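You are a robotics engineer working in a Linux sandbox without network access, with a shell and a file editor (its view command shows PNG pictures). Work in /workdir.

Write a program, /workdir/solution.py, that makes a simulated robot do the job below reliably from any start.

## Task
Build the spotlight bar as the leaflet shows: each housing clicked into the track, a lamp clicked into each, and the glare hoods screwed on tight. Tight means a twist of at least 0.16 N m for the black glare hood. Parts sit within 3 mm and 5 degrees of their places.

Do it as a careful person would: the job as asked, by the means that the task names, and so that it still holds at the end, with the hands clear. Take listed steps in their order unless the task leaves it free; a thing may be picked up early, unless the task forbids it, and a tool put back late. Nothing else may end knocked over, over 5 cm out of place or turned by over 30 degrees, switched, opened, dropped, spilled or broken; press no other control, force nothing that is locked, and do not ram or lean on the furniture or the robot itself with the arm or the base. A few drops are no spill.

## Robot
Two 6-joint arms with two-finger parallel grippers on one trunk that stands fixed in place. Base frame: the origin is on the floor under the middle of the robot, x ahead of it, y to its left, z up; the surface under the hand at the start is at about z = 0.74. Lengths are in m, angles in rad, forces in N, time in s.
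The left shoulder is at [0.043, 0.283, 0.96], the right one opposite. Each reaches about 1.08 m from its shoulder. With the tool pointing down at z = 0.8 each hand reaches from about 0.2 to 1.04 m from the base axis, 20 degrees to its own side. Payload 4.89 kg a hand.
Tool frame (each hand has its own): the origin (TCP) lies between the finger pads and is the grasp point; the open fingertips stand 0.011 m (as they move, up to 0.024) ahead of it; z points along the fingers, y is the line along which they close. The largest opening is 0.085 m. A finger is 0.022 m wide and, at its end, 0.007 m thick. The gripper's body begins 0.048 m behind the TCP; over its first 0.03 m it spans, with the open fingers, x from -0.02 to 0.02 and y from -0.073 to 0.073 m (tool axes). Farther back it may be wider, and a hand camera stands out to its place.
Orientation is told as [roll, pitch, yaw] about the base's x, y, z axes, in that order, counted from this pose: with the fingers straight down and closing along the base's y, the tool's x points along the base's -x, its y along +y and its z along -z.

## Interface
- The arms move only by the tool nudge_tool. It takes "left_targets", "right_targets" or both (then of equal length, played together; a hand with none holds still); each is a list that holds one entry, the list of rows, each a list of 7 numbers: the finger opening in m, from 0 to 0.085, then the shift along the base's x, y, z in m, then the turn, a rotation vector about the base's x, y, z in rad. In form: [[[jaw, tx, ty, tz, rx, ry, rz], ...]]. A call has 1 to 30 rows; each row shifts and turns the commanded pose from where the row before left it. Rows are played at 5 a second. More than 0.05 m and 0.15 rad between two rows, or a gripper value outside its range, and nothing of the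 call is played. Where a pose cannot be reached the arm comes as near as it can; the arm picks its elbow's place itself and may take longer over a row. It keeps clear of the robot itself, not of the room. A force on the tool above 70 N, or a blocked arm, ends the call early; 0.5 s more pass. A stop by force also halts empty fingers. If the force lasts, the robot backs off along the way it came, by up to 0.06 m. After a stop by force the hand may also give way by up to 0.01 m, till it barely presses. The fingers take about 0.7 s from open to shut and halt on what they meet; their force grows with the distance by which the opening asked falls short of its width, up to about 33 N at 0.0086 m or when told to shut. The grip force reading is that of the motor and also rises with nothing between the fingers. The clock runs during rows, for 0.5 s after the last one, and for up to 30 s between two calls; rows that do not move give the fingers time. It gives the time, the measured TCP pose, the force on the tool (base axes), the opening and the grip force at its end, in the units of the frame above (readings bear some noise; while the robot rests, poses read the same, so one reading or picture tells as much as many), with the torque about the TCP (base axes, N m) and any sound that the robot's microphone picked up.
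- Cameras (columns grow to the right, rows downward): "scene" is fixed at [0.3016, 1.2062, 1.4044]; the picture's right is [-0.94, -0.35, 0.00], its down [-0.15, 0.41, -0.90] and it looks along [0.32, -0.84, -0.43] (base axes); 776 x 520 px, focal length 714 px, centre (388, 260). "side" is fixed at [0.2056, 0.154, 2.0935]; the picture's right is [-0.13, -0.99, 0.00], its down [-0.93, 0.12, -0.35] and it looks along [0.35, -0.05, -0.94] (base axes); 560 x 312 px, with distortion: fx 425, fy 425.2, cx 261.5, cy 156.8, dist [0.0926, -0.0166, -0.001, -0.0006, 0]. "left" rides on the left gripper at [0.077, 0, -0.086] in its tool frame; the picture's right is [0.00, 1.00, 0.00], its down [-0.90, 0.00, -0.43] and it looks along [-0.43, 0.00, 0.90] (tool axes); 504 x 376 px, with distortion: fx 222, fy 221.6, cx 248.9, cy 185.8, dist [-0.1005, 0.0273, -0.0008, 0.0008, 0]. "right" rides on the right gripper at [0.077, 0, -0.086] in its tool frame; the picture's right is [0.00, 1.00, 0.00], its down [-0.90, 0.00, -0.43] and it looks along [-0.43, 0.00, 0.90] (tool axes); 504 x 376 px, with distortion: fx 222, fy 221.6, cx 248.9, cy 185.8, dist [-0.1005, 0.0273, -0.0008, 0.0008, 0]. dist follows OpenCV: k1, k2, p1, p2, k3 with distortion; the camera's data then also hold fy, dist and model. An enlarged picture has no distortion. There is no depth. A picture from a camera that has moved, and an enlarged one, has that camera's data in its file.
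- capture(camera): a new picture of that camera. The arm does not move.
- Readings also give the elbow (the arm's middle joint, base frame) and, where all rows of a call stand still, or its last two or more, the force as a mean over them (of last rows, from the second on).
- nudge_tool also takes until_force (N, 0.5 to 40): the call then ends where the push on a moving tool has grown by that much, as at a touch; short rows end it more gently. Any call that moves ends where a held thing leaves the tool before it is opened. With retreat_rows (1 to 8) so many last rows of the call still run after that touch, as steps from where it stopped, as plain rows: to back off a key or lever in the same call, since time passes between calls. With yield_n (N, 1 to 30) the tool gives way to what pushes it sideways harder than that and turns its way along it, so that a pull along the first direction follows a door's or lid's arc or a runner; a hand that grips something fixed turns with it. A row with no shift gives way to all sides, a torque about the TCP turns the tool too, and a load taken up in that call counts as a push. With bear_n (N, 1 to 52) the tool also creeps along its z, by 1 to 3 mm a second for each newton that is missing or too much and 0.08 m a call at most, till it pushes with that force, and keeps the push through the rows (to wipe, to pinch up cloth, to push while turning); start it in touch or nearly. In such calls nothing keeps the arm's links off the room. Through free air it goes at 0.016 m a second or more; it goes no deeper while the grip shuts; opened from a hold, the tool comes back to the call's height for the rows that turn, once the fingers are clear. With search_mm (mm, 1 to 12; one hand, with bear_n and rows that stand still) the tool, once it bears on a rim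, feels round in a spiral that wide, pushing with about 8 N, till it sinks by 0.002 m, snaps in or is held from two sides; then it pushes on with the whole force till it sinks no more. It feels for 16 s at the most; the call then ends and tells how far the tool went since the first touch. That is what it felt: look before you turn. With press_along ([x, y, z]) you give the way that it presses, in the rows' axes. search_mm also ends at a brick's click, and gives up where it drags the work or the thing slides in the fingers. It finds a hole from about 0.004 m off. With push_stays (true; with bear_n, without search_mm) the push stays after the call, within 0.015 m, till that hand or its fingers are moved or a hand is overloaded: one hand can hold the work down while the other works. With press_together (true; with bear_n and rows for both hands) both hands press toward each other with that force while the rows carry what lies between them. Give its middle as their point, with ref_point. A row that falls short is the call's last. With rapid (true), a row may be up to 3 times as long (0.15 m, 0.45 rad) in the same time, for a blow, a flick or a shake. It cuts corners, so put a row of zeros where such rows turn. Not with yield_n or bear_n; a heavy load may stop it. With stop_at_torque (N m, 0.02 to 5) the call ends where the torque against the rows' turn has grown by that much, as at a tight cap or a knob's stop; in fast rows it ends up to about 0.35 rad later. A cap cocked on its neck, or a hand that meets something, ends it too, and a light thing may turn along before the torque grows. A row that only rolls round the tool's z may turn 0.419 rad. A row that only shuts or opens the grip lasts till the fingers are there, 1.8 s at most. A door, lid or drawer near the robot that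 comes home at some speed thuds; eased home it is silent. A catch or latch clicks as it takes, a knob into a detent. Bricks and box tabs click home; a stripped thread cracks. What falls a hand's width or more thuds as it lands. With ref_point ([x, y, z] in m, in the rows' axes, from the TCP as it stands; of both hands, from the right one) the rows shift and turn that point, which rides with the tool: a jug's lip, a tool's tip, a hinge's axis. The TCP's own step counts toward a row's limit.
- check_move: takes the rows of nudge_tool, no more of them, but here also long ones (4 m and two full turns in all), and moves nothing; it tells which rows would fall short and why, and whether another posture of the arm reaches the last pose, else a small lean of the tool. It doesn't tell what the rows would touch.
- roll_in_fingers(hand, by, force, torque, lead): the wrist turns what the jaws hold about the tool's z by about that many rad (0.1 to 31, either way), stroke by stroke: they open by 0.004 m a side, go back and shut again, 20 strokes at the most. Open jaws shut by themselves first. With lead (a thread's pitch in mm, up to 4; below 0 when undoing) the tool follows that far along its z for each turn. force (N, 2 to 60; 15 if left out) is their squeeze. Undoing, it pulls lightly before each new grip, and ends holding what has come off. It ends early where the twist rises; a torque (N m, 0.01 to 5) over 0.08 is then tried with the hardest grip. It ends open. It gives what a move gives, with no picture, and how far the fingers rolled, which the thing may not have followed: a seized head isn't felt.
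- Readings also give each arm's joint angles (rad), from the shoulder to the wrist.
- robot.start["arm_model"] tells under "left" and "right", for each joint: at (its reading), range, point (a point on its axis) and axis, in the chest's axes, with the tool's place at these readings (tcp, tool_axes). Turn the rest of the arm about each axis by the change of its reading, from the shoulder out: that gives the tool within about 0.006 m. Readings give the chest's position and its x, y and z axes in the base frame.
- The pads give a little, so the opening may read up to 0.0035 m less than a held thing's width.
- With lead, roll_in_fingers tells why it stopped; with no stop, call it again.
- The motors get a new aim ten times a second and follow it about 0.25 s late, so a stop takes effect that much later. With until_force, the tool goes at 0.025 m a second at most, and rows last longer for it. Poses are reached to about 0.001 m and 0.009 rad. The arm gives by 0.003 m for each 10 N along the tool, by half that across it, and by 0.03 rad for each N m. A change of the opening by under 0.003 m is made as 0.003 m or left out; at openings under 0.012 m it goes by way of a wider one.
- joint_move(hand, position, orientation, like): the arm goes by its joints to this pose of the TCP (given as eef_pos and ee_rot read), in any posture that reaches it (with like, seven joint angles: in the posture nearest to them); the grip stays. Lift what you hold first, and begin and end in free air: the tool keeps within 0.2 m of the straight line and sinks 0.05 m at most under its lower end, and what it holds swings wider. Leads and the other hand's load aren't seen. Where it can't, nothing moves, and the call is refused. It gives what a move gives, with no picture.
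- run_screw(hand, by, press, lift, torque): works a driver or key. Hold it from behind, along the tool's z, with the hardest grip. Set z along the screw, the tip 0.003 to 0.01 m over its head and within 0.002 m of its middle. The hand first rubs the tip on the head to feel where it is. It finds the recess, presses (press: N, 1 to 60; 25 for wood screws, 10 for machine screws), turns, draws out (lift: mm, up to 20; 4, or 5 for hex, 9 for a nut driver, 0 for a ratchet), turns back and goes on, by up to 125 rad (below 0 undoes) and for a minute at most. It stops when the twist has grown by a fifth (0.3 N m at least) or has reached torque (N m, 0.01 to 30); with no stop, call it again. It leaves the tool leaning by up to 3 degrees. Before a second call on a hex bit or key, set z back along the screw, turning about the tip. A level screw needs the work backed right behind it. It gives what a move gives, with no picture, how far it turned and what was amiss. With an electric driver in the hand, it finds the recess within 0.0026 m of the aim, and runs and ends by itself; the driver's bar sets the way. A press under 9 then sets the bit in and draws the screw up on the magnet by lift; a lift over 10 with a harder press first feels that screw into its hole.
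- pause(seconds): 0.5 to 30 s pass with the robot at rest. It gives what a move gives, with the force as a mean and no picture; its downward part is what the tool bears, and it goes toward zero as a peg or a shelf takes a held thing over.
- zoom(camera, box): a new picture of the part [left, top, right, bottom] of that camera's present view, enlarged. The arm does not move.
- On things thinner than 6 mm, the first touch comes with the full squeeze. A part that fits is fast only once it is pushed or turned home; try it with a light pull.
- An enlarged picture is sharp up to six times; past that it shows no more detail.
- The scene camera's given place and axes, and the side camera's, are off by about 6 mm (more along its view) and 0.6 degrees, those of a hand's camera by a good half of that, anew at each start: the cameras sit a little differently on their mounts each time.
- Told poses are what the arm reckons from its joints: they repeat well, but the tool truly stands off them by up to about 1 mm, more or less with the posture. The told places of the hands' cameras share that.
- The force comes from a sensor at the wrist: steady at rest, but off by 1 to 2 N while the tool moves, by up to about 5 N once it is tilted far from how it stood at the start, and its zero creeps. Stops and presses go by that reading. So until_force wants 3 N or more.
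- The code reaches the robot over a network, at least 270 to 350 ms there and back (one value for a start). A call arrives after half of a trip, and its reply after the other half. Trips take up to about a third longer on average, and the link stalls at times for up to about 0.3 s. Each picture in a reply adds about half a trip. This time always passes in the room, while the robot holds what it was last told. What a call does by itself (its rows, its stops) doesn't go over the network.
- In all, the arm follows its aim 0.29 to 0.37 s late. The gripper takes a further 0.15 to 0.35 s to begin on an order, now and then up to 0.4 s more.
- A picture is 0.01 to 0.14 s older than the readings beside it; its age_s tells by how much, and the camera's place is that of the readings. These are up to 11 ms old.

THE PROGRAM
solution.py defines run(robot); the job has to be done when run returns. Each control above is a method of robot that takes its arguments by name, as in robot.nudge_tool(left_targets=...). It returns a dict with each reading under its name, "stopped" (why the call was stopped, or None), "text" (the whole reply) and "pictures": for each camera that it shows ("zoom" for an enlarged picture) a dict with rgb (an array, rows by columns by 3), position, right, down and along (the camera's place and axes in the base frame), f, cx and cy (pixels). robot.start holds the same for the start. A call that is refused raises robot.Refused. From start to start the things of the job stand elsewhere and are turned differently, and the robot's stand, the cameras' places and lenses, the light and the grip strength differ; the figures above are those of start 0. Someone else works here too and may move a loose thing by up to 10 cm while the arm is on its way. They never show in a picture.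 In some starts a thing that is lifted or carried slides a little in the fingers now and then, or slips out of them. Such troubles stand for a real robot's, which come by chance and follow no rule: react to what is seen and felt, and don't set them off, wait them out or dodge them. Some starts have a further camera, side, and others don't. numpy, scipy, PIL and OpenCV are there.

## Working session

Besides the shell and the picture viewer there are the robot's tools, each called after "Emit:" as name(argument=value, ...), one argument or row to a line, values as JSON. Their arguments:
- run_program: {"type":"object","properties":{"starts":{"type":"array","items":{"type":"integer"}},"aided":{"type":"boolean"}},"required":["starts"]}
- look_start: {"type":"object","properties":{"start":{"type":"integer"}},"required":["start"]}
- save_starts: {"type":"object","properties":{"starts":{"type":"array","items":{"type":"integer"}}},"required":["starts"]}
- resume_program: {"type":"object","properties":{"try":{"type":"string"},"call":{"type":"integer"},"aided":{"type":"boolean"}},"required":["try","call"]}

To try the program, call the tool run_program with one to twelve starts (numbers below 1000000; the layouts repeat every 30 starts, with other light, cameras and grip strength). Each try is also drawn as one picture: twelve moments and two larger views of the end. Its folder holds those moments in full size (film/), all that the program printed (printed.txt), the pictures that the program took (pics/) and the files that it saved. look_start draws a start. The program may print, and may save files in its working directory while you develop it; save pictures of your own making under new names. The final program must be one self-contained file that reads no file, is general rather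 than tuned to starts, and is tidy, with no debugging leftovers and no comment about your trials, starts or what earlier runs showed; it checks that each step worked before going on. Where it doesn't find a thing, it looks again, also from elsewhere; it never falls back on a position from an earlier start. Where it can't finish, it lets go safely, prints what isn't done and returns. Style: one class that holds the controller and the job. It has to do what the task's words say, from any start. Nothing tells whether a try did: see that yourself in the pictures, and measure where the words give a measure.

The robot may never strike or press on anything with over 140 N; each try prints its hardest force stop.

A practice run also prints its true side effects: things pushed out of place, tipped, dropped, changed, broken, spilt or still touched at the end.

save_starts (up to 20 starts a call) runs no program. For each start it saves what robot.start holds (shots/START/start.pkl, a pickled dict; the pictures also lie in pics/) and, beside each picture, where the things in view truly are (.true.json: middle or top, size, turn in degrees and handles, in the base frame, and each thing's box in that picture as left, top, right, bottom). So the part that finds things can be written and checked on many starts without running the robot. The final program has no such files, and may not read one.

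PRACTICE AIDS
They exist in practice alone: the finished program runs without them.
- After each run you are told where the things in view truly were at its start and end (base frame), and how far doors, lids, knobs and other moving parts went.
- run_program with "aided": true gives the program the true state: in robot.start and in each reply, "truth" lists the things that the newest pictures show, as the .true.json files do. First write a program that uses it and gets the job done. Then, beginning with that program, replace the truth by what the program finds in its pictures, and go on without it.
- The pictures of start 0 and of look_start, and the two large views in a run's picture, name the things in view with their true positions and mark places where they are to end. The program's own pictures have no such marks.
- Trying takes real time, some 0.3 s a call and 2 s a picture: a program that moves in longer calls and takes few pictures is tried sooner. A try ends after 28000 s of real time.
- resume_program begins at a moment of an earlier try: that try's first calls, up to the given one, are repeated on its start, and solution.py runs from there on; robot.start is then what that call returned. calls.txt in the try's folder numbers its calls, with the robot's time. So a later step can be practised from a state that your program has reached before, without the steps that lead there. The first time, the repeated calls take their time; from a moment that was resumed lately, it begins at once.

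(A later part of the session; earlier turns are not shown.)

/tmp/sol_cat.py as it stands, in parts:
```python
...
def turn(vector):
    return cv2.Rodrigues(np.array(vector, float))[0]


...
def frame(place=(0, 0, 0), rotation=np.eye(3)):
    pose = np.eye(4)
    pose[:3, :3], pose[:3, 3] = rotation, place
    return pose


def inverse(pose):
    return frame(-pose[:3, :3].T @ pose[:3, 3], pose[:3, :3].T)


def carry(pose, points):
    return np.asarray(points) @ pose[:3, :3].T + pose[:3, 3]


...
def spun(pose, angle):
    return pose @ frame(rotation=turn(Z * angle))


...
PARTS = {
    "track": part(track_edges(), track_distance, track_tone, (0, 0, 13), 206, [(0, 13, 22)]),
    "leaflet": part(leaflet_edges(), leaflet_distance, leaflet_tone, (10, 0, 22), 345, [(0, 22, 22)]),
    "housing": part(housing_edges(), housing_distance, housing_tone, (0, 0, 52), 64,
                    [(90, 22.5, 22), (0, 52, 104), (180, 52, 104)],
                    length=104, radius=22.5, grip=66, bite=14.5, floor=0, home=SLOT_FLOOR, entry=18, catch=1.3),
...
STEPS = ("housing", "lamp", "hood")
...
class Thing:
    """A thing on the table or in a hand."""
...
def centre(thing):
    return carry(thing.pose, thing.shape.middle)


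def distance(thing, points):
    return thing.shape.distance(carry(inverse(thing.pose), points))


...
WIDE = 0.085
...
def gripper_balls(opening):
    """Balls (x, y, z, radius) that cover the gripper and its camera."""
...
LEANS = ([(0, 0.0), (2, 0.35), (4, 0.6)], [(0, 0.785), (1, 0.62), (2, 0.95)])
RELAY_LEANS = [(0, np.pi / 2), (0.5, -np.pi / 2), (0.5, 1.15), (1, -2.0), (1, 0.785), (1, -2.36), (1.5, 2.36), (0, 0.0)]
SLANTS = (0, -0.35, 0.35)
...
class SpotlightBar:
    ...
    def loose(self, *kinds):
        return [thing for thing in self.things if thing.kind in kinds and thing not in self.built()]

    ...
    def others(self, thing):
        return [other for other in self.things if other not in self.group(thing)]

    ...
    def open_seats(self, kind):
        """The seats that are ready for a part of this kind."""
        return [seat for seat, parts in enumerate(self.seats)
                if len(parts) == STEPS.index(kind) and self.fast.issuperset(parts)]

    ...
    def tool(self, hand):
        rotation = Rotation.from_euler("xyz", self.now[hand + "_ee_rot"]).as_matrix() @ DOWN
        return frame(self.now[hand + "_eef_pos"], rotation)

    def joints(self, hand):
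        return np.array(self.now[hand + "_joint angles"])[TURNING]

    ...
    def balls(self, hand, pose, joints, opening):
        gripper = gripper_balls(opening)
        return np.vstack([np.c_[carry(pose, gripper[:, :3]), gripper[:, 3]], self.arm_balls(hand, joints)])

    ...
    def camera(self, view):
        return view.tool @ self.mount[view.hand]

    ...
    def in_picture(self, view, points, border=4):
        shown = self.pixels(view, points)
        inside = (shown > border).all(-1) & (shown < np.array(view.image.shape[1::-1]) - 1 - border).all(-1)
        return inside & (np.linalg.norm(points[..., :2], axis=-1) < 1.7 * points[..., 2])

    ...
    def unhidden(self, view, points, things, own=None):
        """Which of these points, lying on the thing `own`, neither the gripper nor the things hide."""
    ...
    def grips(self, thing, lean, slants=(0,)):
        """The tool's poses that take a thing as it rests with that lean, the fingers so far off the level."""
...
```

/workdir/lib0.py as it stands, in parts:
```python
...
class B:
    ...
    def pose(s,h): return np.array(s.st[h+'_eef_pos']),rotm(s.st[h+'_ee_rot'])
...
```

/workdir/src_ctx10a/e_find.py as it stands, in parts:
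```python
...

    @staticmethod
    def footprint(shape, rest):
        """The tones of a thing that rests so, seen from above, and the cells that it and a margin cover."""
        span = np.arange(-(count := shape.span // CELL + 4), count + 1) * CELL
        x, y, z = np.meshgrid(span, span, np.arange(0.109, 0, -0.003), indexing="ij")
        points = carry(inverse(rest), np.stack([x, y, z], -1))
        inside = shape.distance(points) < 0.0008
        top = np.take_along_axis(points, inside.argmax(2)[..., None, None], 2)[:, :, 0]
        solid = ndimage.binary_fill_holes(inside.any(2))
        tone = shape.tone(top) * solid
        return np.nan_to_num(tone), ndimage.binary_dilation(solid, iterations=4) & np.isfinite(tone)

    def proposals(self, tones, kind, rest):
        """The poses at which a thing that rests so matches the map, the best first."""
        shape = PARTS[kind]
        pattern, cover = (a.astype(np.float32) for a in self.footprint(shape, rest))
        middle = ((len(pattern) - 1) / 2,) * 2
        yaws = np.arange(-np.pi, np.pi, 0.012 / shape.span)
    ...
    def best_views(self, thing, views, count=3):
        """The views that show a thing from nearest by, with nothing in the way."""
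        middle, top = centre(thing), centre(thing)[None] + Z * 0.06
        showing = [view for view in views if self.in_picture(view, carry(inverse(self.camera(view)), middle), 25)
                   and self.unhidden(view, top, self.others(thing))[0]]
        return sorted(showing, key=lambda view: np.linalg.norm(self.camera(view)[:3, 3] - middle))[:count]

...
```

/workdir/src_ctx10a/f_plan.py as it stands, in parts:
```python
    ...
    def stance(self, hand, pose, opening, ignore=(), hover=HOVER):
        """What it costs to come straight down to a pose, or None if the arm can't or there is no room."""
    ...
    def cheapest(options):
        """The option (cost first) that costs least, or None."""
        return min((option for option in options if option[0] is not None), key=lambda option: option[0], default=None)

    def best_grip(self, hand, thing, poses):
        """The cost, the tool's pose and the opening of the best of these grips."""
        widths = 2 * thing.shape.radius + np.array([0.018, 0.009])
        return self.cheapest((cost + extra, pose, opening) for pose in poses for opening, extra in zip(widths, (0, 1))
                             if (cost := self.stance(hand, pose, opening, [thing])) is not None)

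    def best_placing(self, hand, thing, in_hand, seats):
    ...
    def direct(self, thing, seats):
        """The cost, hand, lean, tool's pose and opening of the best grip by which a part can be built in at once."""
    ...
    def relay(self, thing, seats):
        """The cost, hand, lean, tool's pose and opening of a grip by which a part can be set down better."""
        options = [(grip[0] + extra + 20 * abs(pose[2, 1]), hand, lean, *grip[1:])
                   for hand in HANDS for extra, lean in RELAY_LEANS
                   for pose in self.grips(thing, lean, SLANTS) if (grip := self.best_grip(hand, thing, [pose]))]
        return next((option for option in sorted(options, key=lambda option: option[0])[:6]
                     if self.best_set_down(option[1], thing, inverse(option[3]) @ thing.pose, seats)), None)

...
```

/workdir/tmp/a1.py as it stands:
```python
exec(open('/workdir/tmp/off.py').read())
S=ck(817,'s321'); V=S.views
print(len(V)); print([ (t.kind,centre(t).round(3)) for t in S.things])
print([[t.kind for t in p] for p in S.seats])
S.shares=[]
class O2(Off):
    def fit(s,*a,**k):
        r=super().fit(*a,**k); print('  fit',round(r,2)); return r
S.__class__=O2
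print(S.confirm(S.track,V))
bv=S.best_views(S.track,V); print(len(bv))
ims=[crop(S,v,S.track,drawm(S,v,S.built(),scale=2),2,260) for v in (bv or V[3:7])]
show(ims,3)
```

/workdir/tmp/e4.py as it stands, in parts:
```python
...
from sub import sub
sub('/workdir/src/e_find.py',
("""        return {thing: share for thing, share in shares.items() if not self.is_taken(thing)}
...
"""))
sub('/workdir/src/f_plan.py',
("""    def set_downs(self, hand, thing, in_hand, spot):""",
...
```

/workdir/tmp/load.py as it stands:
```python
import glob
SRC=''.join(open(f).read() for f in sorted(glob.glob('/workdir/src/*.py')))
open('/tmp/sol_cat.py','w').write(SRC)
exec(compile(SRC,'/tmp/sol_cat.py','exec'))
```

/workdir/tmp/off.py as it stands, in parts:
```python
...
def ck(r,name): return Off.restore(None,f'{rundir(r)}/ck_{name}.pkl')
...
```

```bash
cd /workdir; cat > tmp/a2.py <<'E'
exec(open('/workdir/tmp/off.py').read())
S=ck(817,'303_r')
h='left'; pose=S.tool(h); print(pose.round(3))
b=S.balls(h,pose,S.joints(h),0.063)
for t in S.things:
    d=distance(t,b[:,:3])-b[:,3]; i=d.argmin(); print(t.kind,centre(t).round(3),round(d[i],4),carry(inverse(pose),b[i,:3]).round(3),b[i,3])
E
python3 tmp/a2.py; sed -n 303p runs/038_start817/tap.txt; grep -n "" runs/038_start826/log.txt | tail -90 | cut -c1-150
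```

```text
[[-0.166  0.965 -0.201  0.674]
 [ 0.708 -0.025 -0.705 -0.138]
 [-0.686 -0.26  -0.68   0.879]
 [ 0.     0.     0.     1.   ]]
track [ 0.657 -0.143  0.753] 0.0852 [0.008 0.035 0.015] 0.0035
leaflet [0.976 0.044 0.762] 0.2602 [ 0.     0.056 -0.05 ] 0.015
hood [ 0.71  -0.004  0.762] 0.0818 [ 0.084  0.    -0.098] 0.022
hood [0.577 0.145 0.762] 0.1699 [ 0.084  0.    -0.098] 0.022
lamp [ 0.763 -0.315  0.782] 0.1606 [-0.007  0.035  0.015] 0.0035
lamp [ 0.83  -0.308  0.782] 0.186 [-0.007  0.035  0.015] 0.0035
lamp [ 0.897 -0.301  0.782] 0.2254 [-0.005  0.039  0.007] 0.006500000000000001
block [ 0.825 -0.305  0.757] 0.1569 [-0.007  0.035  0.015] 0.0035
housing [ 0.532 -0.138  0.8  ] 0.0818 [ 0.005 -0.038  0.007] 0.006500000000000001
hood [0.539 0.004 0.762] 0.1345 [ 0.084  0.    -0.098] 0.022
housing [0.615 0.002 0.762] 0.0871 [ 0.084  0.    -0.098] 0.022
housing [ 0.667 -0.143  0.806] 0.0021 [0.008 0.035 0.015] 0.0035
303 t=824.0 nudge_tool left {'until_force': 8, 'rows': (4, 0.063, [0.0016, 0.0016, -0.0214, -0.0029, 0.0013, 0.005])} -> p[0.6742, -0.1378, 0.8786] r[-0.365, -0.756, -1.34] F[0.5, 0.2, 0.1] T[-0.01, 0.01, -0.02] w0.0632 g0.0 stop=stopped in row 4 (left hand): the force on the tool changed by as much as was asked; the commanded pose now lies on the row's line, as far along as the tool got ["stopped in row 4 (left hand): the force on the tool changed by as much as was asked; the commanded pose now lies on the row's line, as far along as the tool got"]
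52:[187] sight housing [0.85] [ 0.723  -0.1988  0.7921] 180
53:[187] sight hood [1.0] [ 0.8711 -0.2374  0.7621] 0
54:[187] sight housing [0.85] [ 0.7231 -0.1989  0.7921] 180
55:[189] RECOVER
56:Looking again, since the fingers met something on their way to the housing.
57:[208] stock True table 0.7404 trac[0.718, 0.049, 0.754] leaf[0.894, 0.046, 0.762] hood[0.81, 0.095, 0.762] hood[0.453, -0.077, 0.762] hood[0.87, -0
58:[208] PICK housing right -2.36 [ 0.7277 -0.2021  0.7832] 0.063
59:[210] sight housing [0.45, 0.47] [ 0.7236 -0.1989  0.792 ] 180
60:[210] RECOVER
61:Looking again, since the housing isn't where it was.
62:[229] fallen housing [ 0.724  -0.1986  0.7923] tilt 180 False False 1.0 any
63:[229] stock True table 0.7404 trac[0.718, 0.049, 0.754] leaf[0.893, 0.045, 0.762] hood[0.809, 0.095, 0.762] hood[0.453, -0.077, 0.762] hood[0.87, -
64:[229] PICK housing left 1.57 [0.7672 0.1675 0.7749] 0.063
65:[232] sight housing [0.96] [0.7522 0.1696 0.7704] 101
66:[232] sight housing [0.96] [0.7522 0.1696 0.7705] 101
67:[236] SET DOWN
68:DROP housing 237 [0.521 0.048 0.833]
69:[240] RECOVER
70:Looking again, since the housing has slipped out of the fingers.
71:[258] fallen housing [ 0.5532 -0.0067  0.7645] tilt 73 False False 0.92 any
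72:[258] stock True table 0.7404 trac[0.718, 0.049, 0.753] leaf[0.893, 0.045, 0.762] hood[0.809, 0.094, 0.762] hood[0.454, -0.077, 0.762] hood[0.869, 
73:[258] PICK housing left 0.79 [ 0.5653 -0.0184  0.7751] 0.063
74:[261] sight housing [0.99] [ 0.5545 -0.0056  0.7648] 74
75:[261] sight hood [0.96] [ 0.4535 -0.0756  0.7621] 0
76:[261] sight housing [0.99] [ 0.5545 -0.0056  0.765 ] 74
77:[267] load housing [ 0.  -0.3 -0.2] [ 0.    -0.    -0.004] [0.99]
78:[268] bar [-0.2  0.1  0.1] 0.0004 share 0.94
79:[269] bar [-0.1 -0.2  0. ] 0.0001 share 1.0
80:[271] left 0.8 [0.3 0.5 4.6]
81:[272] press True 1 [-1.6  2.3 25.6]
82:[274] PICK housing right 2.36 [ 0.7279 -0.204   0.7835] 0.063
83:[277] sight housing [0.94] [ 0.7246 -0.1997  0.7922] 180
84:[277] sight lamp [0.84] [ 0.5877 -0.3174  0.7823] 0
85:[277] sight housing [0.94] [ 0.7246 -0.1997  0.7921] 180
86:[279] RECOVER
87:Looking again, since the fingers met something on their way to the housing.
88:[298] stock True table 0.7404 trac[0.718, 0.049, 0.754] leaf[0.893, 0.046, 0.763] hood[0.809, 0.095, 0.762] hood[0.453, -0.077, 0.762] hood[0.87, -
89:[298] PICK housing right -2.36 [ 0.7286 -0.2021  0.7833] 0.063
90:[300] sight housing [0.46, 0.48] [ 0.7246 -0.1989  0.7921] 180
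91:[300] RECOVER
92:Looking again, since the housing isn't where it was.
93:[319] fallen housing [ 0.7241 -0.1996  0.7923] tilt 180 False False 0.99 any
94:[319] stock True table 0.7404 trac[0.718, 0.049, 0.754] leaf[0.893, 0.046, 0.763] hood[0.809, 0.094, 0.762] hood[0.454, -0.076, 0.762] hood[0.87, -
95:[319] PICK housing right 2.36 [ 0.7282 -0.2029  0.7835] 0.063
96:[321] sight housing [0.92] [ 0.7248 -0.1996  0.7923] 180
97:[321] sight lamp [0.9] [ 0.5881 -0.3173  0.7824] 0
98:[321] sight housing [0.92] [ 0.7248 -0.1996  0.7922] 180
99:[323] RECOVER
100:Looking again, since the fingers met something on their way to the housing.
101:[342] stock True table 0.7404 trac[0.718, 0.049, 0.753] leaf[0.893, 0.045, 0.763] hood[0.81, 0.094, 0.762] hood[0.454, -0.076, 0.762] hood[0.87, -
102:[342] PICK housing right 2.36 [ 0.721  -0.2028  0.7834] 0.063
103:[343] RECOVER
104:Looking again, since the arm didn't get there.
105:[362] stock True table 0.7404 trac[0.718, 0.048, 0.753] leaf[0.893, 0.045, 0.763] hood[0.809, 0.094, 0.762] hood[0.454, -0.076, 0.762] hood[0.87, 
106:[362] PICK housing right -2.36 [ 0.728  -0.2025  0.7834] 0.063
107:[364] sight housing [0.45, 0.47] [ 0.724  -0.1993  0.7921] 180
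108:[364] RECOVER
109:Looking again, since the housing isn't where it was.
110:[383] fallen housing [ 0.7238 -0.1989  0.7923] tilt 180 False False 1.0 any
111:[383] stock True table 0.7404 trac[0.718, 0.048, 0.753] leaf[0.893, 0.045, 0.763] hood[0.81, 0.094, 0.762] hood[0.454, -0.077, 0.762] hood[0.87, -
112:[383] PICK housing right 2.36 [ 0.7278 -0.2021  0.7835] 0.063
113:[385] sight housing [0.92] [ 0.7248 -0.1997  0.7923] 180
114:[385] sight lamp [0.89] [ 0.588  -0.3178  0.7826] 0
115:[385] sight housing [0.92] [ 0.7248 -0.1997  0.7922] 180
116:[387] RECOVER
117:Looking again, since the fingers met something on their way to the housing.
118:[406] stock True table 0.7404 trac[0.718, 0.049, 0.753] leaf[0.893, 0.046, 0.763] hood[0.809, 0.095, 0.762] hood[0.453, -0.076, 0.762] hood[0.869,
119:[406] PICK housing right 2.36 [ 0.7208 -0.2026  0.7834] 0.063
120:[407] RECOVER
121:Looking again, since the arm didn't get there.
122:[427] stock True table 0.7404 trac[0.718, 0.049, 0.753] leaf[0.894, 0.046, 0.763] hood[0.81, 0.095, 0.762] hood[0.454, -0.077, 0.762] hood[0.87, -
123:[427] PICK housing right -2.36 [ 0.7282 -0.2019  0.7834] 0.063
124:[429] sight housing [0.46, 0.47] [ 0.7241 -0.1987  0.7922] 180
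125:[429] RECOVER
126:Looking again, since the housing isn't where it was.
127:[448] fallen housing [ 0.7241 -0.1985  0.7923] tilt 180 False False 1.0 any
128:[448] stock True table 0.7404 trac[0.718, 0.049, 0.753] leaf[0.893, 0.046, 0.763] hood[0.81, 0.095, 0.762] hood[0.454, -0.076, 0.762] hood[0.87, -
129:[448] PICK housing right 2.36 [ 0.7282 -0.2017  0.7836] 0.063
130:[450] sight housing [0.92] [ 0.7246 -0.1999  0.7923] 180
131:[450] sight lamp [0.81] [ 0.5881 -0.3179  0.7827] 0
132:[450] sight housing [0.92] [ 0.7246 -0.1998  0.7922] 180
133:[452] RECOVER
134:Looking again, since the fingers met something on their way to the housing.
135:[471] stock True table 0.7404 trac[0.718, 0.048, 0.753] leaf[0.894, 0.046, 0.763] hood[0.81, 0.094, 0.762] hood[0.454, -0.076, 0.762] hood[0.87, -
136:[471] PICK housing right 2.36 [ 0.721  -0.2027  0.7834] 0.063
137:[472] RECOVER
138:Looking again, since the arm didn't get there.
139:Not done: 1 of the 3 housings not clicked in.
140:Not done: 3 of the 3 lamps not clicked in.
141:Not done: 3 of the 3 hoods not screwed on.
```

```bash
cd /workdir; cat src/b_parts.py
```

```text
# The parts, in mm. Each has its origin in the middle of its underside and its z upward as built.
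SEAT_PITCH = 125
HOLE_PITCH = 68
SLOT_FLOOR = 8
RAIL_TOP = 26


def track_edges():
    edges = box_edges(np.array([0, 0, 2.0]), (200, 40, 2), (50, 10, 0), 0.3, 1, BLUE)
    for x in (-SEAT_PITCH, 0, SEAT_PITCH):
        edges += flat_edges(np.array([x, 0, RAIL_TOP]), (35.5, 10.35), (16, 6), -1, GREEN)
        for y in (-5.5, 5.5):
            edges += flat_edges(np.array([x, y, SLOT_FLOOR + 0.2]), (35.5, 1.65), (8, 0), 1, RED)
    for middle in itertools.product((-186, 186), (-28, 28)):
        edges.append(round_edge(2.2, 4, 8, (0, 1), (1, 0), FACE, -1, GREEN, middle=middle))
    return edges


def track_distance(points):
    pitch = SEAT_PITCH * MM
    in_seat = points - X * pitch * np.clip(np.round(points[..., :1] / pitch), -1, 1)
    rail = np.maximum(to_box(points, (-190, -14.5, 0), (190, 14.5, RAIL_TOP)),
                      -to_box(in_seat, (-35.5, -10.4, SLOT_FLOOR), (35.5, 10.4, 99)))
    return np.minimum(rail, to_box(points, (-200, -40, -9), (200, 40, 4)))


def foot_edges():
    return box_edges(np.array([0, 0, 15.0]), (34.95, 10, 15), (20, 8, 10), 1.3, -1, GREEN)


def housing_edges():
    return (foot_edges() + barrel_edges((22.57, 48), (22.57, 90), 16, 1, BLUE)
            + [round_edge(22.55, 47.5, 40, (1, 0), (1, -1), OUTLINE, 1, BLUE),
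               round_edge(18.7, 43.9, 40, (1, -1), (0, -1), OUTLINE, 1, BLUE),
               round_edge(18.55, 104, 40, (1, 1), (0, 1), OUTLINE, 1, BLUE),
               round_edge(16.25, 104, 48, (0, 1), (1, 0), FACE, -1, GREEN)])


def housing_distance(points):
    return np.minimum.reduce([to_box(points, (-35, -10, 0), (35, 10, 30)), to_drum(points, 6, 30, 44),
                              to_drum(points, 22.5, 47.5, 92), to_drum(points, 19, 44, 103.5)])


def lamp_edges():
    return (barrel_edges((8, 1), (8, 12), 4, 1, COOL) + barrel_edges((8, 12), (17.2, 32), 8, 1, COOL)
            + [round_edge(17.45, 45.5, 48, (0, 1), (1, 0), HEAD_ON, 1, COOL),
               round_edge(17.3, 32, 32, (0, -1), (1, 0), HEAD_ON, 1, COOL),
               round_edge(8, 0.5, 24, (1, 0), (0, -1), OUTLINE, 1, COOL),
               round_edge(4.85, 36, 16, (0, 1), (1, 0), HEAD_ON, -1, BLUE)])


def held_lamp_edges():
    return (barrel_edges((8, 1), (8, 12), 6, 0, BLUE) + barrel_edges((8, 12), (17.2, 32), 10, 0, BLUE)
            + [round_edge(17.45, 45.5, 48, (0, 1), (1, 0), FACE, 0, BLUE),
               round_edge(14.4, 46.5, 32, (0, 1), (1, 0), FACE, 0, BLUE),
               round_edge(4.85, 36, 24, (0, 1), (1, 0), HEAD_ON, 0, RED),
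               round_edge(17.45, 32, 48, (1, 0), (0, -1), OUTLINE, 0, BLUE),
               round_edge(8, 1, 48, (1, 0), (0, -1), OUTLINE, 0, BLUE)])


def lamp_distance(points):
    radius = np.interp(points[..., 2] / MM, (12, 32), (8, 17.3))
    return np.maximum(to_drum(points, radius, 0, 46), -to_drum(points, 14.4, 35, 60))


def hood_edges():
    return (barrel_edges((24, 26), (24, 44), 8, -1, GREEN) + barrel_edges((24.5, 6), (24.5, 20), 6, -1, GREEN)
            + [round_edge(24, 44, 56, (1, 0), (0, 1), OUTLINE, -1, GREEN),
               round_edge(24, 0, 56, (1, 0), (0, -1), OUTLINE, -1, GREEN)])


def held_hood_edges():
    return barrel_edges((24.5, 3), (24.5, 16), 6, -1, GREEN) + hood_edges()[-2:] + [
        round_edge(20.9, 45, 56, (0, 1), (-1, 0), OUTLINE, 0, GREEN)]


def hood_distance(points):
    return to_drum(points, 24, 0, 44.5)


LEAN = frame((0, 0, 5 * MM), turn(Y * np.pi / 6))


def leaflet_edges():
    foot, top = carry(LEAN, [(0, 0, 0), (0, 0, 0.3)]) / MM
    face, _, up = LEAN[:3, :3].T * [[-1], [1], [1]]
    half = 210 * Y
    return ([straight_edge(foot - half, foot + half, 30, face, -up, FACE, 1, BLUE),
             straight_edge(top - half, top + half, 30, face, up, FACE, 1, GREEN)]
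            + [straight_edge(foot + s * half, top + s * half, 30, face, s * Y, FACE, 1, BLUE) for s in (-1, 1)])


def leaflet_distance(points):
    return to_box(carry(inverse(LEAN), points), (0, -210, 0), (130, 210, 300))


def block_distance(points):
    return to_box(points, (-100, -30, 0), (100, 30, 34))


def block_edges():
    return flat_edges(np.array([0, 0, 34.0]), (100, 30), (30, 10), -1, RED)


def track_tone(points):
    return np.select([points[..., 2] > 0.02, np.abs(points[..., 1]) < 0.011], [1, -1], 0.3)


def housing_tone(points):
    in_mouth = (points[..., 2] > 0.1) & (np.hypot(points[..., 0], points[..., 1]) < 0.016)
    return np.select([in_mouth, points[..., 2] < 0.032, points[..., 2] < 0.044], [-1, -1, 0], 1)


def lamp_tone(points):
    return np.select([points[..., 2] < 0.032, points[..., 2] > 0.045, np.hypot(points[..., 0], points[..., 1]) < 0.016],
                     [1, 0.8, 0.4], 0.3)


def leaflet_tone(points):
    return np.where(points[..., 0] < 0.025, 1, np.nan)


def part(edges, distance, tone, middle, span, rests, **measures):
    """A ball of radius `span` round `middle` holds the part. Each of its `rests` is a way to stand or lie:
    its tilt in degrees, the height of its middle and the height at which its outline shows."""
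    poses = [frame(Z * height * MM, turn(X * np.radians(tilt))) @ frame(-np.multiply(middle, MM))
             for tilt, height, _ in rests]
    return SimpleNamespace(edges=np.vstack(edges), distance=distance, middle=np.multiply(middle, MM), span=span * MM,
                           tone=tone if callable(tone) else lambda points: np.full(points.shape[:-1], tone),
                           rests=[(pose, rest[2] * MM) for pose, rest in zip(poses, rests)],
                           **{name: value * MM for name, value in measures.items()})


# The fingers take a part by its `radius`, `bite` behind their tips at the height `grip` and keep above `floor`.
# `home` is its height over the table once it is built in. It meets its seat `entry` above that and slides in
# freely as far as `catch` above it.
PARTS = {
    "track": part(track_edges(), track_distance, track_tone, (0, 0, 13), 206, [(0, 13, 22)]),
    "leaflet": part(leaflet_edges(), leaflet_distance, leaflet_tone, (10, 0, 22), 345, [(0, 22, 22)]),
    "housing": part(housing_edges(), housing_distance, housing_tone, (0, 0, 52), 64,
                    [(90, 22.5, 22), (0, 52, 104), (180, 52, 104)],
                    length=104, radius=22.5, grip=66, bite=14.5, floor=0, home=SLOT_FLOOR, entry=18, catch=1.3),
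    "lamp": part(lamp_edges(), lamp_distance, lamp_tone, (0, 0, 23), 30,
                 [(0, 42, 65), (73.5, 14.2, 22), (180, 23.5, 22), (0, 23, 46)],
                 length=46.5, radius=17.4, grip=42.5, bite=8, floor=34.5, home=81, entry=31, catch=1.3),
    "hood": part(hood_edges(), hood_distance, -1.0, (0, 0, 22.5), 34, [(0, 22.5, 22), (90, 24.5, 22)],
                 length=45, radius=24.4, grip=30, bite=13, floor=12, home=100.5, entry=27, catch=4.4),
    "block": part(block_edges(), block_distance, -0.2, (0, 0, 17), 106, [(0, 17, 22)]),
}
STEPS = ("housing", "lamp", "hood")

# The parts with the edges that show clearly between the fingers.
HELD_SHAPES = {kind: SimpleNamespace(**{**vars(PARTS[kind]), "edges": np.vstack(edges)})
               for kind, edges in zip(STEPS, (foot_edges(), held_lamp_edges(), held_hood_edges()))}

# The hood's thread: its length as an angle, its lead per rad, the twist (N m) to which it is tightened,
# and the number of ribs round it.
THREAD = 18.5
LEAD = 1.5 * MM / (2 * np.pi)
TIGHT = 0.23
RIBS = 36


class Thing:
    """A thing on the table or in a hand."""

    def __init__(self, kind, pose):
        self.kind, self.shape, self.pose, self.in_hand = kind, PARTS[kind], pose, None
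        self.troubles, self.turned = 0, 0.0


def centre(thing):
    return carry(thing.pose, thing.shape.middle)


def distance(thing, points):
    return thing.shape.distance(carry(inverse(thing.pose), points))


def tipped(thing, vector):
    """A thing's pose once it is turned about its middle by a vector in its own frame."""
    return thing.pose @ frame(thing.shape.middle, turn(vector)) @ frame(-thing.shape.middle)


@functools.cache
def skin(kind):
    """Points spread over a part's surface, counted from its middle, with their normals and tones."""
    shape = PARTS[kind]
    span = np.linspace(-shape.span, shape.span, 13)
    points = shape.middle + np.reshape(np.meshgrid(span, span, span), (3, -1)).T @ turn((0.3, 0.5, 0.2))
    points = points[np.abs(shape.distance(points)) < shape.span / 12]
    slopes = [shape.distance(points + step) - shape.distance(points - step) for step in np.eye(3) * MM]
    normals = unit(np.transpose(slopes))
    points -= normals * shape.distance(points)[:, None]
    return points - shape.middle, normals, shape.tone(points)


def surface(thing):
    return carry(thing.pose, thing.shape.middle + skin(thing.kind)[0])


def as_balls(points):
    return np.c_[points, np.zeros(len(points))]


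# The map of the table on which things are sought.
CELL = 0.003
REACH = 1.08
SURE = 0.83
FOUND = 0.7
LIKELY = 0.6
SPOTS = np.array(sorted(itertools.product(np.arange(-4, 5) * 0.09, repeat=2), key=np.linalg.norm))[:49]
MAP = np.stack(np.meshgrid(np.arange(0.27, 1.14, CELL), np.arange(-0.63, 0.69, CELL), indexing="ij"), -1)

# Where each hand takes its pictures of the table: x, y to its own side, height and outward tilt.
FIRST_SURVEY = [(x, y, 0.34, 0) for x, y in ((0.5, 0.4), (0.5, 0.13), (0.78, 0.13), (0.78, 0.4))]
SECOND_SURVEY = ([(x, y, 0.3, 0) for x, y in ((0.42, 0.5), (0.42, 0.25), (0.5, 0.0), (0.66, 0.05), (0.66, 0.27),
                                             (0.8, 0.27), (0.66, 0.52))]
                 + [(x, y, 0.34, 0.35) for x, y in ((0.8, 0.6), (0.85, 0.42), (0.85, 0.18))])

# The gripper, in the tool's frame.
WIDE = 0.085


def fingertip(opening):
    """How far the fingertips stand ahead of the TCP at this opening."""
    return np.sqrt(0.057 ** 2 - (opening / 2 - 0.006) ** 2) - 0.0327


def gripper_distance(points, opening):
    points = np.stack([points[..., 0], np.abs(points[..., 1]), points[..., 2]], -1)
    half, tip = opening / 2 / MM, fingertip(opening) / MM
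    return np.minimum.reduce([to_box(points, (-12, half - 1, tip - 42), (12, half + 15, tip + 1)),
                              to_box(points, (-21, half - 4, tip - 56), (21, half + 35, tip - 35)),
                              to_box(points, (-22, half - 18, -100), (22, 80, tip - 50)),
                              to_box(points, (-24, -45, -200), (24, 45, -45))])


def gripper_balls(opening):
    """Balls (x, y, z, radius) that cover the gripper and its camera."""
    half, tip = opening / 2 / MM, fingertip(opening) / MM
    finger = [(x, half + y, tip + z, r) for x in (-1, 0, 1) for x, y, z, r in (
        (7.5 * x, 3.5, -3.5, 3.5), (5 * x, 7, -11, 6.5), (5 * x, 7, -20, 6.5), (5 * x, 7, -30, 6.5),
        (11 * x, 7, -46, 10), (8 * x, 23, -47, 10))]
    finger += [(0, (half + 80) / 2, tip - 68, 15), (0, 58, -86, 15), (0, 22, -68, 24)]
    body = [(0, 0, -70, 24), (0, 0, -115, 41), (-42, 0, -100, 24), (55, 0, -115, 12), (84, 0, -98, 22)]
    return np.array(finger + [(x, -y, z, r) for x, y, z, r in finger] + body) * MM
```

```bash
cd /workdir; cat > tmp/a3.py <<'E'
exec(open('/workdir/tmp/off.py').read())
S=ck(826,'s208')
def gapself(thing,pose,opening):
    balls=gripper_balls(opening)
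    places=carry(pose,balls[:,:3])+np.arange(0,0.1,0.008)[:,None,None]*Z
    return (distance(thing,places)-balls[:,3]).min()
for kind in STEPS:
    sh=PARTS[kind]
    rests=[r for r,_ in sh.rests]
    if kind=='housing':
        for tl,h in ((74,0.0235),(101,0.030)): rests.append(frame(Z*h,turn(X*np.radians(tl)))@frame(-sh.middle))
    for rest in rests:
      for roll in ((0,0.8,1.57) if kind=='housing' and abs(rest[2,2])<0.9 else (0,)):
        th=Thing(kind,spun(frame((0.6,0,S.table))@rest,roll))
        print(kind,'tilt',round(np.degrees(np.arccos(rest[2,2]))),'roll',roll)
        for lean in sorted({l for _,l in LEANS[0]+LEANS[1]+RELAY_LEANS}):
            G=S.grips(th,lean,SLANTS)
            if G: print('   lean',round(lean,2),[[int(round(gapself(th,g,o)*1000)) for o in (2*sh.radius+0.018,2*sh.radius+0.009,WIDE)] for g in G[:4]])
E
python3 tmp/a3.py
```

```text
housing tilt 90 roll 0
   lean -2.36 [[-2, -3, 9], [-1, -3, 10], [-1, -3, 10]]
   lean -2.0 [[9, 5, 19], [4, -1, 16], [4, -1, 16]]
   lean -1.57 [[9, 5, 20], [4, 0, 17], [4, 0, 17]]
   lean 0.6 [[9, 5, 12]]
   lean 0.62 [[9, 5, 12]]
   lean 0.79 [[9, 5, 16], [3, -1, 15], [3, -1, 15]]
   lean 0.95 [[9, 5, 20], [3, -1, 16], [3, -1, 16]]
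   lean 1.15 [[9, 5, 20], [4, -1, 16], [4, -1, 16]]
   lean 1.57 [[9, 5, 20], [4, 0, 17], [4, 0, 17]]
   lean 2.36 [[-2, -3, 9], [-1, -3, 10], [-1, -3, 10]]
housing tilt 90 roll 0.8
   lean -2.36 [[-2, -4, -2], [2, -2, 6], [3, -1, 15]]
   lean -2.0 [[6, 4, 13], [4, -1, 16], [4, -1, 16]]
   lean -1.57 [[9, 5, 20], [4, 0, 17], [4, 0, 17]]
   lean 0.6 [[9, 5, 12]]
   lean 0.62 [[9, 5, 12]]
   lean 0.79 [[9, 5, 16], [3, -1, 15], [3, -1, 15]]
   lean 0.95 [[9, 5, 20], [3, -1, 16], [3, -1, 16]]
   lean 1.15 [[9, 5, 20], [4, -1, 16], [4, -1, 16]]
   lean 1.57 [[9, 5, 20], [4, 0, 17], [4, 0, 17]]
   lean 2.36 [[-2, -4, -2], [2, -2, 6], [3, -1, 15]]
housing tilt 90 roll 1.57
   lean -2.36 [[-5, -5, -5], [3, -1, 5], [3, -1, 5]]
   lean -2.0 [[9, 5, 12], [4, -1, 16], [4, -1, 16]]
   lean -1.57 [[9, 5, 20], [4, 0, 17], [4, 0, 17]]
   lean 0.6 [[9, 5, 12]]
   lean 0.62 [[9, 5, 12]]
   lean 0.79 [[9, 5, 16], [3, -1, 15], [3, -1, 15]]
   lean 0.95 [[9, 5, 20], [3, -1, 16], [3, -1, 16]]
   lean 1.15 [[9, 5, 20], [4, -1, 16], [4, -1, 16]]
   lean 1.57 [[9, 5, 20], [4, 0, 17], [4, 0, 17]]
   lean 2.36 [[-5, -5, -5], [3, -1, 5], [3, -1, 5]]
housing tilt 0 roll 0
   lean 0.0 [[8, 3, 14], [8, 3, 14], [8, 3, 14], [8, 3, 14]]
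   lean 0.35 [[9, 4, 12], [9, 4, 12], [9, 4, 12], [9, 4, 12]]
   lean 0.6 [[9, 5, 12], [9, 5, 12], [9, 5, 12], [9, 5, 12]]
   lean 0.62 [[9, 5, 12], [9, 5, 12], [9, 5, 12], [9, 5, 12]]
   lean 0.79 [[9, 5, 16], [9, 5, 16], [9, 5, 16], [9, 5, 16]]
   lean 0.95 [[9, 5, 20], [9, 5, 20], [9, 5, 20], [9, 5, 20]]
housing tilt 180 roll 0
   lean -2.36 [[-5, -5, -5], [-3, -8, 8], [-5, -5, -5], [-3, -8, 8]]
   lean 2.36 [[-5, -5, -5], [-3, -8, 8], [-5, -5, -5], [-3, -8, 8]]
housing tilt 74 roll 0
   lean -2.0 [[9, 5, 19], [3, -1, 16], [3, -1, 16]]
   lean -1.57 [[9, 5, 20], [4, -1, 17], [4, -1, 17]]
   lean 0.35 [[9, 4, 12], [4, -1, 15], [4, -1, 15]]
   lean 0.6 [[9, 5, 12], [3, -1, 15], [3, -1, 15]]
   lean 0.62 [[9, 5, 12], [3, -1, 15], [3, -1, 15]]
   lean 0.79 [[9, 5, 16], [3, -1, 15], [3, -1, 15]]
   lean 0.95 [[9, 5, 20], [3, -1, 16], [3, -1, 16]]
   lean 1.15 [[9, 5, 20], [4, -1, 16], [4, -1, 16]]
   lean 1.57 [[9, 5, 20], [4, -1, 17], [4, -1, 17]]
housing tilt 74 roll 0.8
   lean -2.0 [[6, 4, 13], [3, -1, 16], [3, -1, 16]]
   lean -1.57 [[9, 5, 20], [4, -1, 17], [4, -1, 17]]
   lean 0.35 [[9, 4, 12], [4, -1, 15], [4, -1, 15]]
   lean 0.6 [[9, 5, 12], [3, -1, 15], [3, -1, 15]]
   lean 0.62 [[9, 5, 12], [3, -1, 15], [3, -1, 15]]
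   lean 0.79 [[9, 5, 16], [3, -1, 15], [3, -1, 15]]
   lean 0.95 [[9, 5, 20], [3, -1, 16], [3, -1, 16]]
   lean 1.15 [[9, 5, 20], [4, -1, 16], [4, -1, 16]]
   lean 1.57 [[9, 5, 20], [4, -1, 17], [4, -1, 17]]
housing tilt 74 roll 1.57
   lean -2.0 [[9, 5, 12], [3, -1, 16], [3, -1, 16]]
   lean -1.57 [[9, 5, 20], [4, -1, 17], [4, -1, 17]]
   lean 0.35 [[9, 4, 12], [4, -1, 15], [4, -1, 15]]
   lean 0.6 [[9, 5, 12], [3, -1, 15], [3, -1, 15]]
   lean 0.62 [[9, 5, 12], [3, -1, 15], [3, -1, 15]]
   lean 0.79 [[9, 5, 16], [3, -1, 15], [3, -1, 15]]
   lean 0.95 [[9, 5, 20], [3, -1, 16], [3, -1, 16]]
   lean 1.15 [[9, 5, 20], [4, -1, 16], [4, -1, 16]]
   lean 1.57 [[9, 5, 20], [4, -1, 17], [4, -1, 17]]
housing tilt 101 roll 0
   lean -2.36 [[-2, -3, 9], [-3, -6, 9], [-3, -6, 9]]
   lean -2.0 [[9, 5, 19], [4, -1, 16], [4, -1, 16]]
   lean -1.57 [[9, 5, 20], [4, -1, 17], [4, -1, 17]]
   lean 0.79 [[9, 5, 16]]
   lean 0.95 [[9, 5, 20], [3, -1, 16], [3, -1, 16]]
   lean 1.15 [[9, 5, 20], [4, -1, 16], [4, -1, 16]]
   lean 1.57 [[9, 5, 20], [4, -1, 17], [4, -1, 17]]
   lean 2.36 [[-2, -3, 9], [-3, -6, 9], [-3, -6, 9]]
housing tilt 101 roll 0.8
   lean -2.36 [[-2, -4, -2], [1, -4, 1], [2, -2, 11]]
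   lean -2.0 [[6, 4, 13], [4, -1, 15], [4, -1, 16]]
   lean -1.57 [[9, 5, 20], [4, -1, 17], [4, -1, 17]]
   lean 0.79 [[9, 5, 16]]
   lean 0.95 [[9, 5, 20], [3, -1, 16], [3, -1, 16]]
   lean 1.15 [[9, 5, 20], [4, -1, 16], [4, -1, 16]]
   lean 1.57 [[9, 5, 20], [4, -1, 17], [4, -1, 17]]
   lean 2.36 [[-2, -4, -2], [1, -4, 1], [2, -2, 11]]
housing tilt 101 roll 1.57
   lean -2.36 [[-5, -5, -5], [0, -1, 0], [0, -1, 0]]
   lean -2.0 [[9, 5, 12], [4, -1, 15], [4, -1, 15]]
   lean -1.57 [[9, 5, 20], [4, -1, 17], [4, -1, 17]]
   lean 0.79 [[9, 5, 16]]
   lean 0.95 [[9, 5, 20], [3, -1, 16], [3, -1, 16]]
   lean 1.15 [[9, 5, 20], [4, -1, 16], [4, -1, 16]]
   lean 1.57 [[9, 5, 20], [4, -1, 17], [4, -1, 17]]
   lean 2.36 [[-5, -5, -5], [0, -1, 0], [0, -1, 0]]
lamp tilt 0 roll 0
   lean 0.0 [[9, 5, 25], [9, 5, 25], [9, 5, 25], [9, 5, 25]]
   lean 0.35 [[9, 5, 26], [9, 5, 26], [9, 5, 26], [9, 5, 26]]
   lean 0.6 [[9, 5, 26], [9, 5, 26], [9, 5, 26], [9, 5, 26]]
   lean 0.62 [[9, 5, 26], [9, 5, 26], [9, 5, 26], [9, 5, 26]]
   lean 0.79 [[9, 5, 26], [9, 5, 26], [9, 5, 26], [9, 5, 26]]
   lean 0.95 [[9, 5, 26], [9, 5, 26], [9, 5, 26], [9, 5, 26]]
lamp tilt 74 roll 0
   lean -2.0 [[9, 5, 25], [6, 1, 24], [6, 1, 24]]
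   lean -1.57 [[9, 5, 26], [7, 2, 25], [7, 2, 25]]
   lean 0.35 [[9, 5, 26], [6, 2, 25], [6, 2, 25]]
   lean 0.6 [[9, 5, 26], [8, 3, 26], [8, 3, 26]]
   lean 0.62 [[9, 5, 26], [8, 3, 26], [8, 3, 26]]
   lean 0.79 [[9, 5, 26], [8, 3, 26], [8, 3, 26]]
   lean 0.95 [[9, 5, 26], [8, 3, 26], [8, 3, 26]]
   lean 1.15 [[9, 5, 26], [7, 3, 26], [7, 3, 26]]
   lean 1.57 [[9, 5, 26], [7, 2, 25], [7, 2, 25]]
lamp tilt 180 roll 0
   lean -2.36 [[9, 5, 28], [9, 5, 28], [9, 5, 28], [9, 5, 28]]
   lean 2.36 [[9, 5, 28], [9, 5, 28], [9, 5, 28], [9, 5, 28]]
lamp tilt 0 roll 0
   lean 0.0 [[9, 5, 25], [9, 5, 25], [9, 5, 25], [9, 5, 25]]
   lean 0.35 [[9, 5, 26], [9, 5, 26], [9, 5, 26], [9, 5, 26]]
   lean 0.6 [[9, 5, 26], [9, 5, 26], [9, 5, 26], [9, 5, 26]]
   lean 0.62 [[9, 5, 26], [9, 5, 26], [9, 5, 26], [9, 5, 26]]
   lean 0.79 [[9, 5, 26], [9, 5, 26], [9, 5, 26], [9, 5, 26]]
   lean 0.95 [[9, 5, 26], [9, 5, 26], [9, 5, 26], [9, 5, 26]]
hood tilt 0 roll 0
   lean 0.0 [[9, 5, 18], [9, 5, 19], [9, 5, 18], [9, 5, 19]]
   lean 0.35 [[9, 5, 19], [9, 5, 19], [9, 5, 19], [9, 5, 19]]
   lean 0.6 [[10, 5, 19], [10, 5, 19], [10, 5, 19], [10, 5, 19]]
   lean 0.62 [[10, 5, 19], [10, 5, 19], [10, 5, 19], [10, 5, 19]]
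   lean 0.79 [[9, 5, 19], [9, 5, 19], [9, 5, 19], [9, 5, 19]]
   lean 0.95 [[9, 5, 19], [9, 5, 19], [9, 5, 19], [9, 5, 19]]
hood tilt 90 roll 0
   lean -2.36 [[9, 5, 16], [4, -1, 14], [4, -1, 14]]
   lean -2.0 [[9, 5, 19], [5, 0, 15], [5, 0, 15]]
   lean -1.57 [[9, 5, 19], [5, 0, 16], [5, 0, 16]]
   lean 0.6 [[9, 5, 19]]
   lean 0.62 [[9, 5, 19]]
   lean 0.79 [[9, 5, 19], [4, -1, 14], [4, -1, 14]]
   lean 0.95 [[9, 5, 19], [4, 0, 14], [4, 0, 14]]
   lean 1.15 [[9, 5, 19], [5, 0, 15], [5, 0, 15]]
   lean 1.57 [[9, 5, 19], [5, 0, 16], [5, 0, 16]]
   lean 2.36 [[9, 5, 16], [4, -1, 14], [4, -1, 14]]
```

```bash
cd /workdir; cat > tmp/e1.py <<'E'
import sys; sys.path.insert(0,'/workdir/tmp'); from sub import sub
sub('src/f_plan.py',('''    def best_grip(self, hand, thing, poses):
        """The cost, the tool's pose and the opening of the best of these grips."""
        widths = 2 * thing.shape.radius + np.array([0.018, 0.009])
        return self.cheapest((cost + extra, pose, opening) for pose in poses for opening, extra in zip(widths, (0, 1))
                             if (cost := self.stance(hand, pose, opening, [thing])) is not None)
''','''    @staticmethod
    def openings(thing, pose):
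        """The costs and openings with which the fingers come straight down to a pose without meeting the thing."""
        def passes(option):
            balls = gripper_balls(option[1])
            places = carry(pose, balls[:, :3]) + np.arange(0, 0.1, 0.008)[:, None, None] * Z
            return (distance(thing, places) - balls[:, 3]).min() > -0.0015

        usual = [(0, 2 * thing.shape.radius + 0.018), (1, 2 * thing.shape.radius + 0.009)]
        return list(filter(passes, usual)) or list(filter(passes, [(1, WIDE)]))

    def best_grip(self, hand, thing, poses):
        """The cost, the tool's pose and the opening of the best of these grips."""
        return self.cheapest((cost + extra, pose, opening)
                             for pose in poses for extra, opening in self.openings(thing, pose)
                             if (cost := self.stance(hand, pose, opening, [thing])) is not None)
'''))
sub('src/e_find.py',('''        """The views that show a thing from nearest by, with nothing in the way."""
        middle, top = centre(thing), centre(thing)[None] + Z * 0.06
        showing = [view for view in views if self.in_picture(view, carry(inverse(self.camera(view)), middle), 25)
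                   and self.unhidden(view, top, self.others(thing))[0]]
''','''        """The views that show a thing from nearest by; if it is a small one, with nothing in the way."""
        middle, hiding = centre(thing), self.others(thing) if thing.kind in STEPS else ()
        showing = [view for view in views if self.in_picture(view, carry(inverse(self.camera(view)), middle), 25)
                   and self.unhidden(view, middle[None] + Z * 0.06, hiding)[0]]
'''))
E
python3 tmp/e1.py; ./mk.sh; cat tmp/load.py; python3 tmp/a1.py; cat > tmp/a4.py <<'E'
exec(open('/workdir/tmp/off.py').read())
for r,n in ((817,'299'),(826,'274')):
    S=ck(r,n); seats=S.open_seats('housing'); S.failed=[]
    for th in S.loose('housing'):
        t0=time.time(); d=S.direct(th,seats); rl=d or S.relay(th,seats)
        print(r,centre(th).round(3),round(np.degrees(np.arccos(th.pose[2,2]))),'direct' if d else 'relay',rl and (round(rl[0],2),rl[1],rl[2],rl[3][:3,3].round(3),'slant',rl[3][2,1].round(2),rl[4]),round(time.time()-t0,1))
E
python3 tmp/a4.py; cat tmp/res.py
```

```text
import glob
SRC=''.join(open(f).read() for f in sorted(glob.glob('/workdir/src/*.py')))
open('/tmp/sol_cat.py','w').write(SRC)
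exec(compile(SRC,'/tmp/sol_cat.py','exec'))
8
[('track', array([ 0.657, -0.143,  0.753])), ('leaflet', array([0.976, 0.044, 0.762])), ('hood', array([ 0.71 , -0.004,  0.762])), ('hood', array([0.577, 0.145, 0.762])), ('lamp', array([ 0.763, -0.315,  0.782])), ('lamp', array([ 0.83 , -0.308,  0.782])), ('lamp', array([ 0.897, -0.301,  0.782])), ('block', array([ 0.825, -0.305,  0.757])), ('housing', array([ 0.532, -0.138,  0.8  ])), ('hood', array([0.539, 0.004, 0.762])), ('housing', array([0.615, 0.002, 0.762])), ('housing', array([ 0.667, -0.143,  0.806]))]
[['housing'], [], []]
  fit 0.86
  fit 0.91
  fit 0.74
0.8880906460945034
3
817 [0.615 0.002 0.762] 89 direct (np.float64(1.9), 'left', 0.785, array([0.596, 0.002, 0.768]), 'slant', np.float64(-0.0), 0.063) 0.1
817 [ 0.666 -0.144  0.807] 16 direct (np.float64(0.22), 'left', 0.785, array([ 0.672, -0.139,  0.825]), 'slant', np.float64(-0.27), 0.063) 0.1
826 [ 0.724 -0.201  0.792] 180 relay (np.float64(4.98), 'right', 2.36, array([ 0.721, -0.205,  0.784]), 'slant', np.float64(-0.0), 0.085) 0.4


def run(robot):
    import io, contextlib, glob
    buf = io.StringIO(); t0 = time.time()
    S = Dev.restore(robot, CK); S.mount  # state at that call
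    try:
        with contextlib.redirect_stdout(buf), contextlib.suppress(SystemError): S.work()
    finally:
        open('log.txt', 'w').write(buf.getvalue())
        L = buf.getvalue().splitlines()
        print('fast', len(S.fast), 'calls', S.robot.n, 'real', round(time.time() - t0), '|', ' | '.join(l.replace('Looking again, since ', '') for l in L if not l.startswith('[') or 'PUSH' in l or 'DOWN' in l or 'fallen' in l))
```

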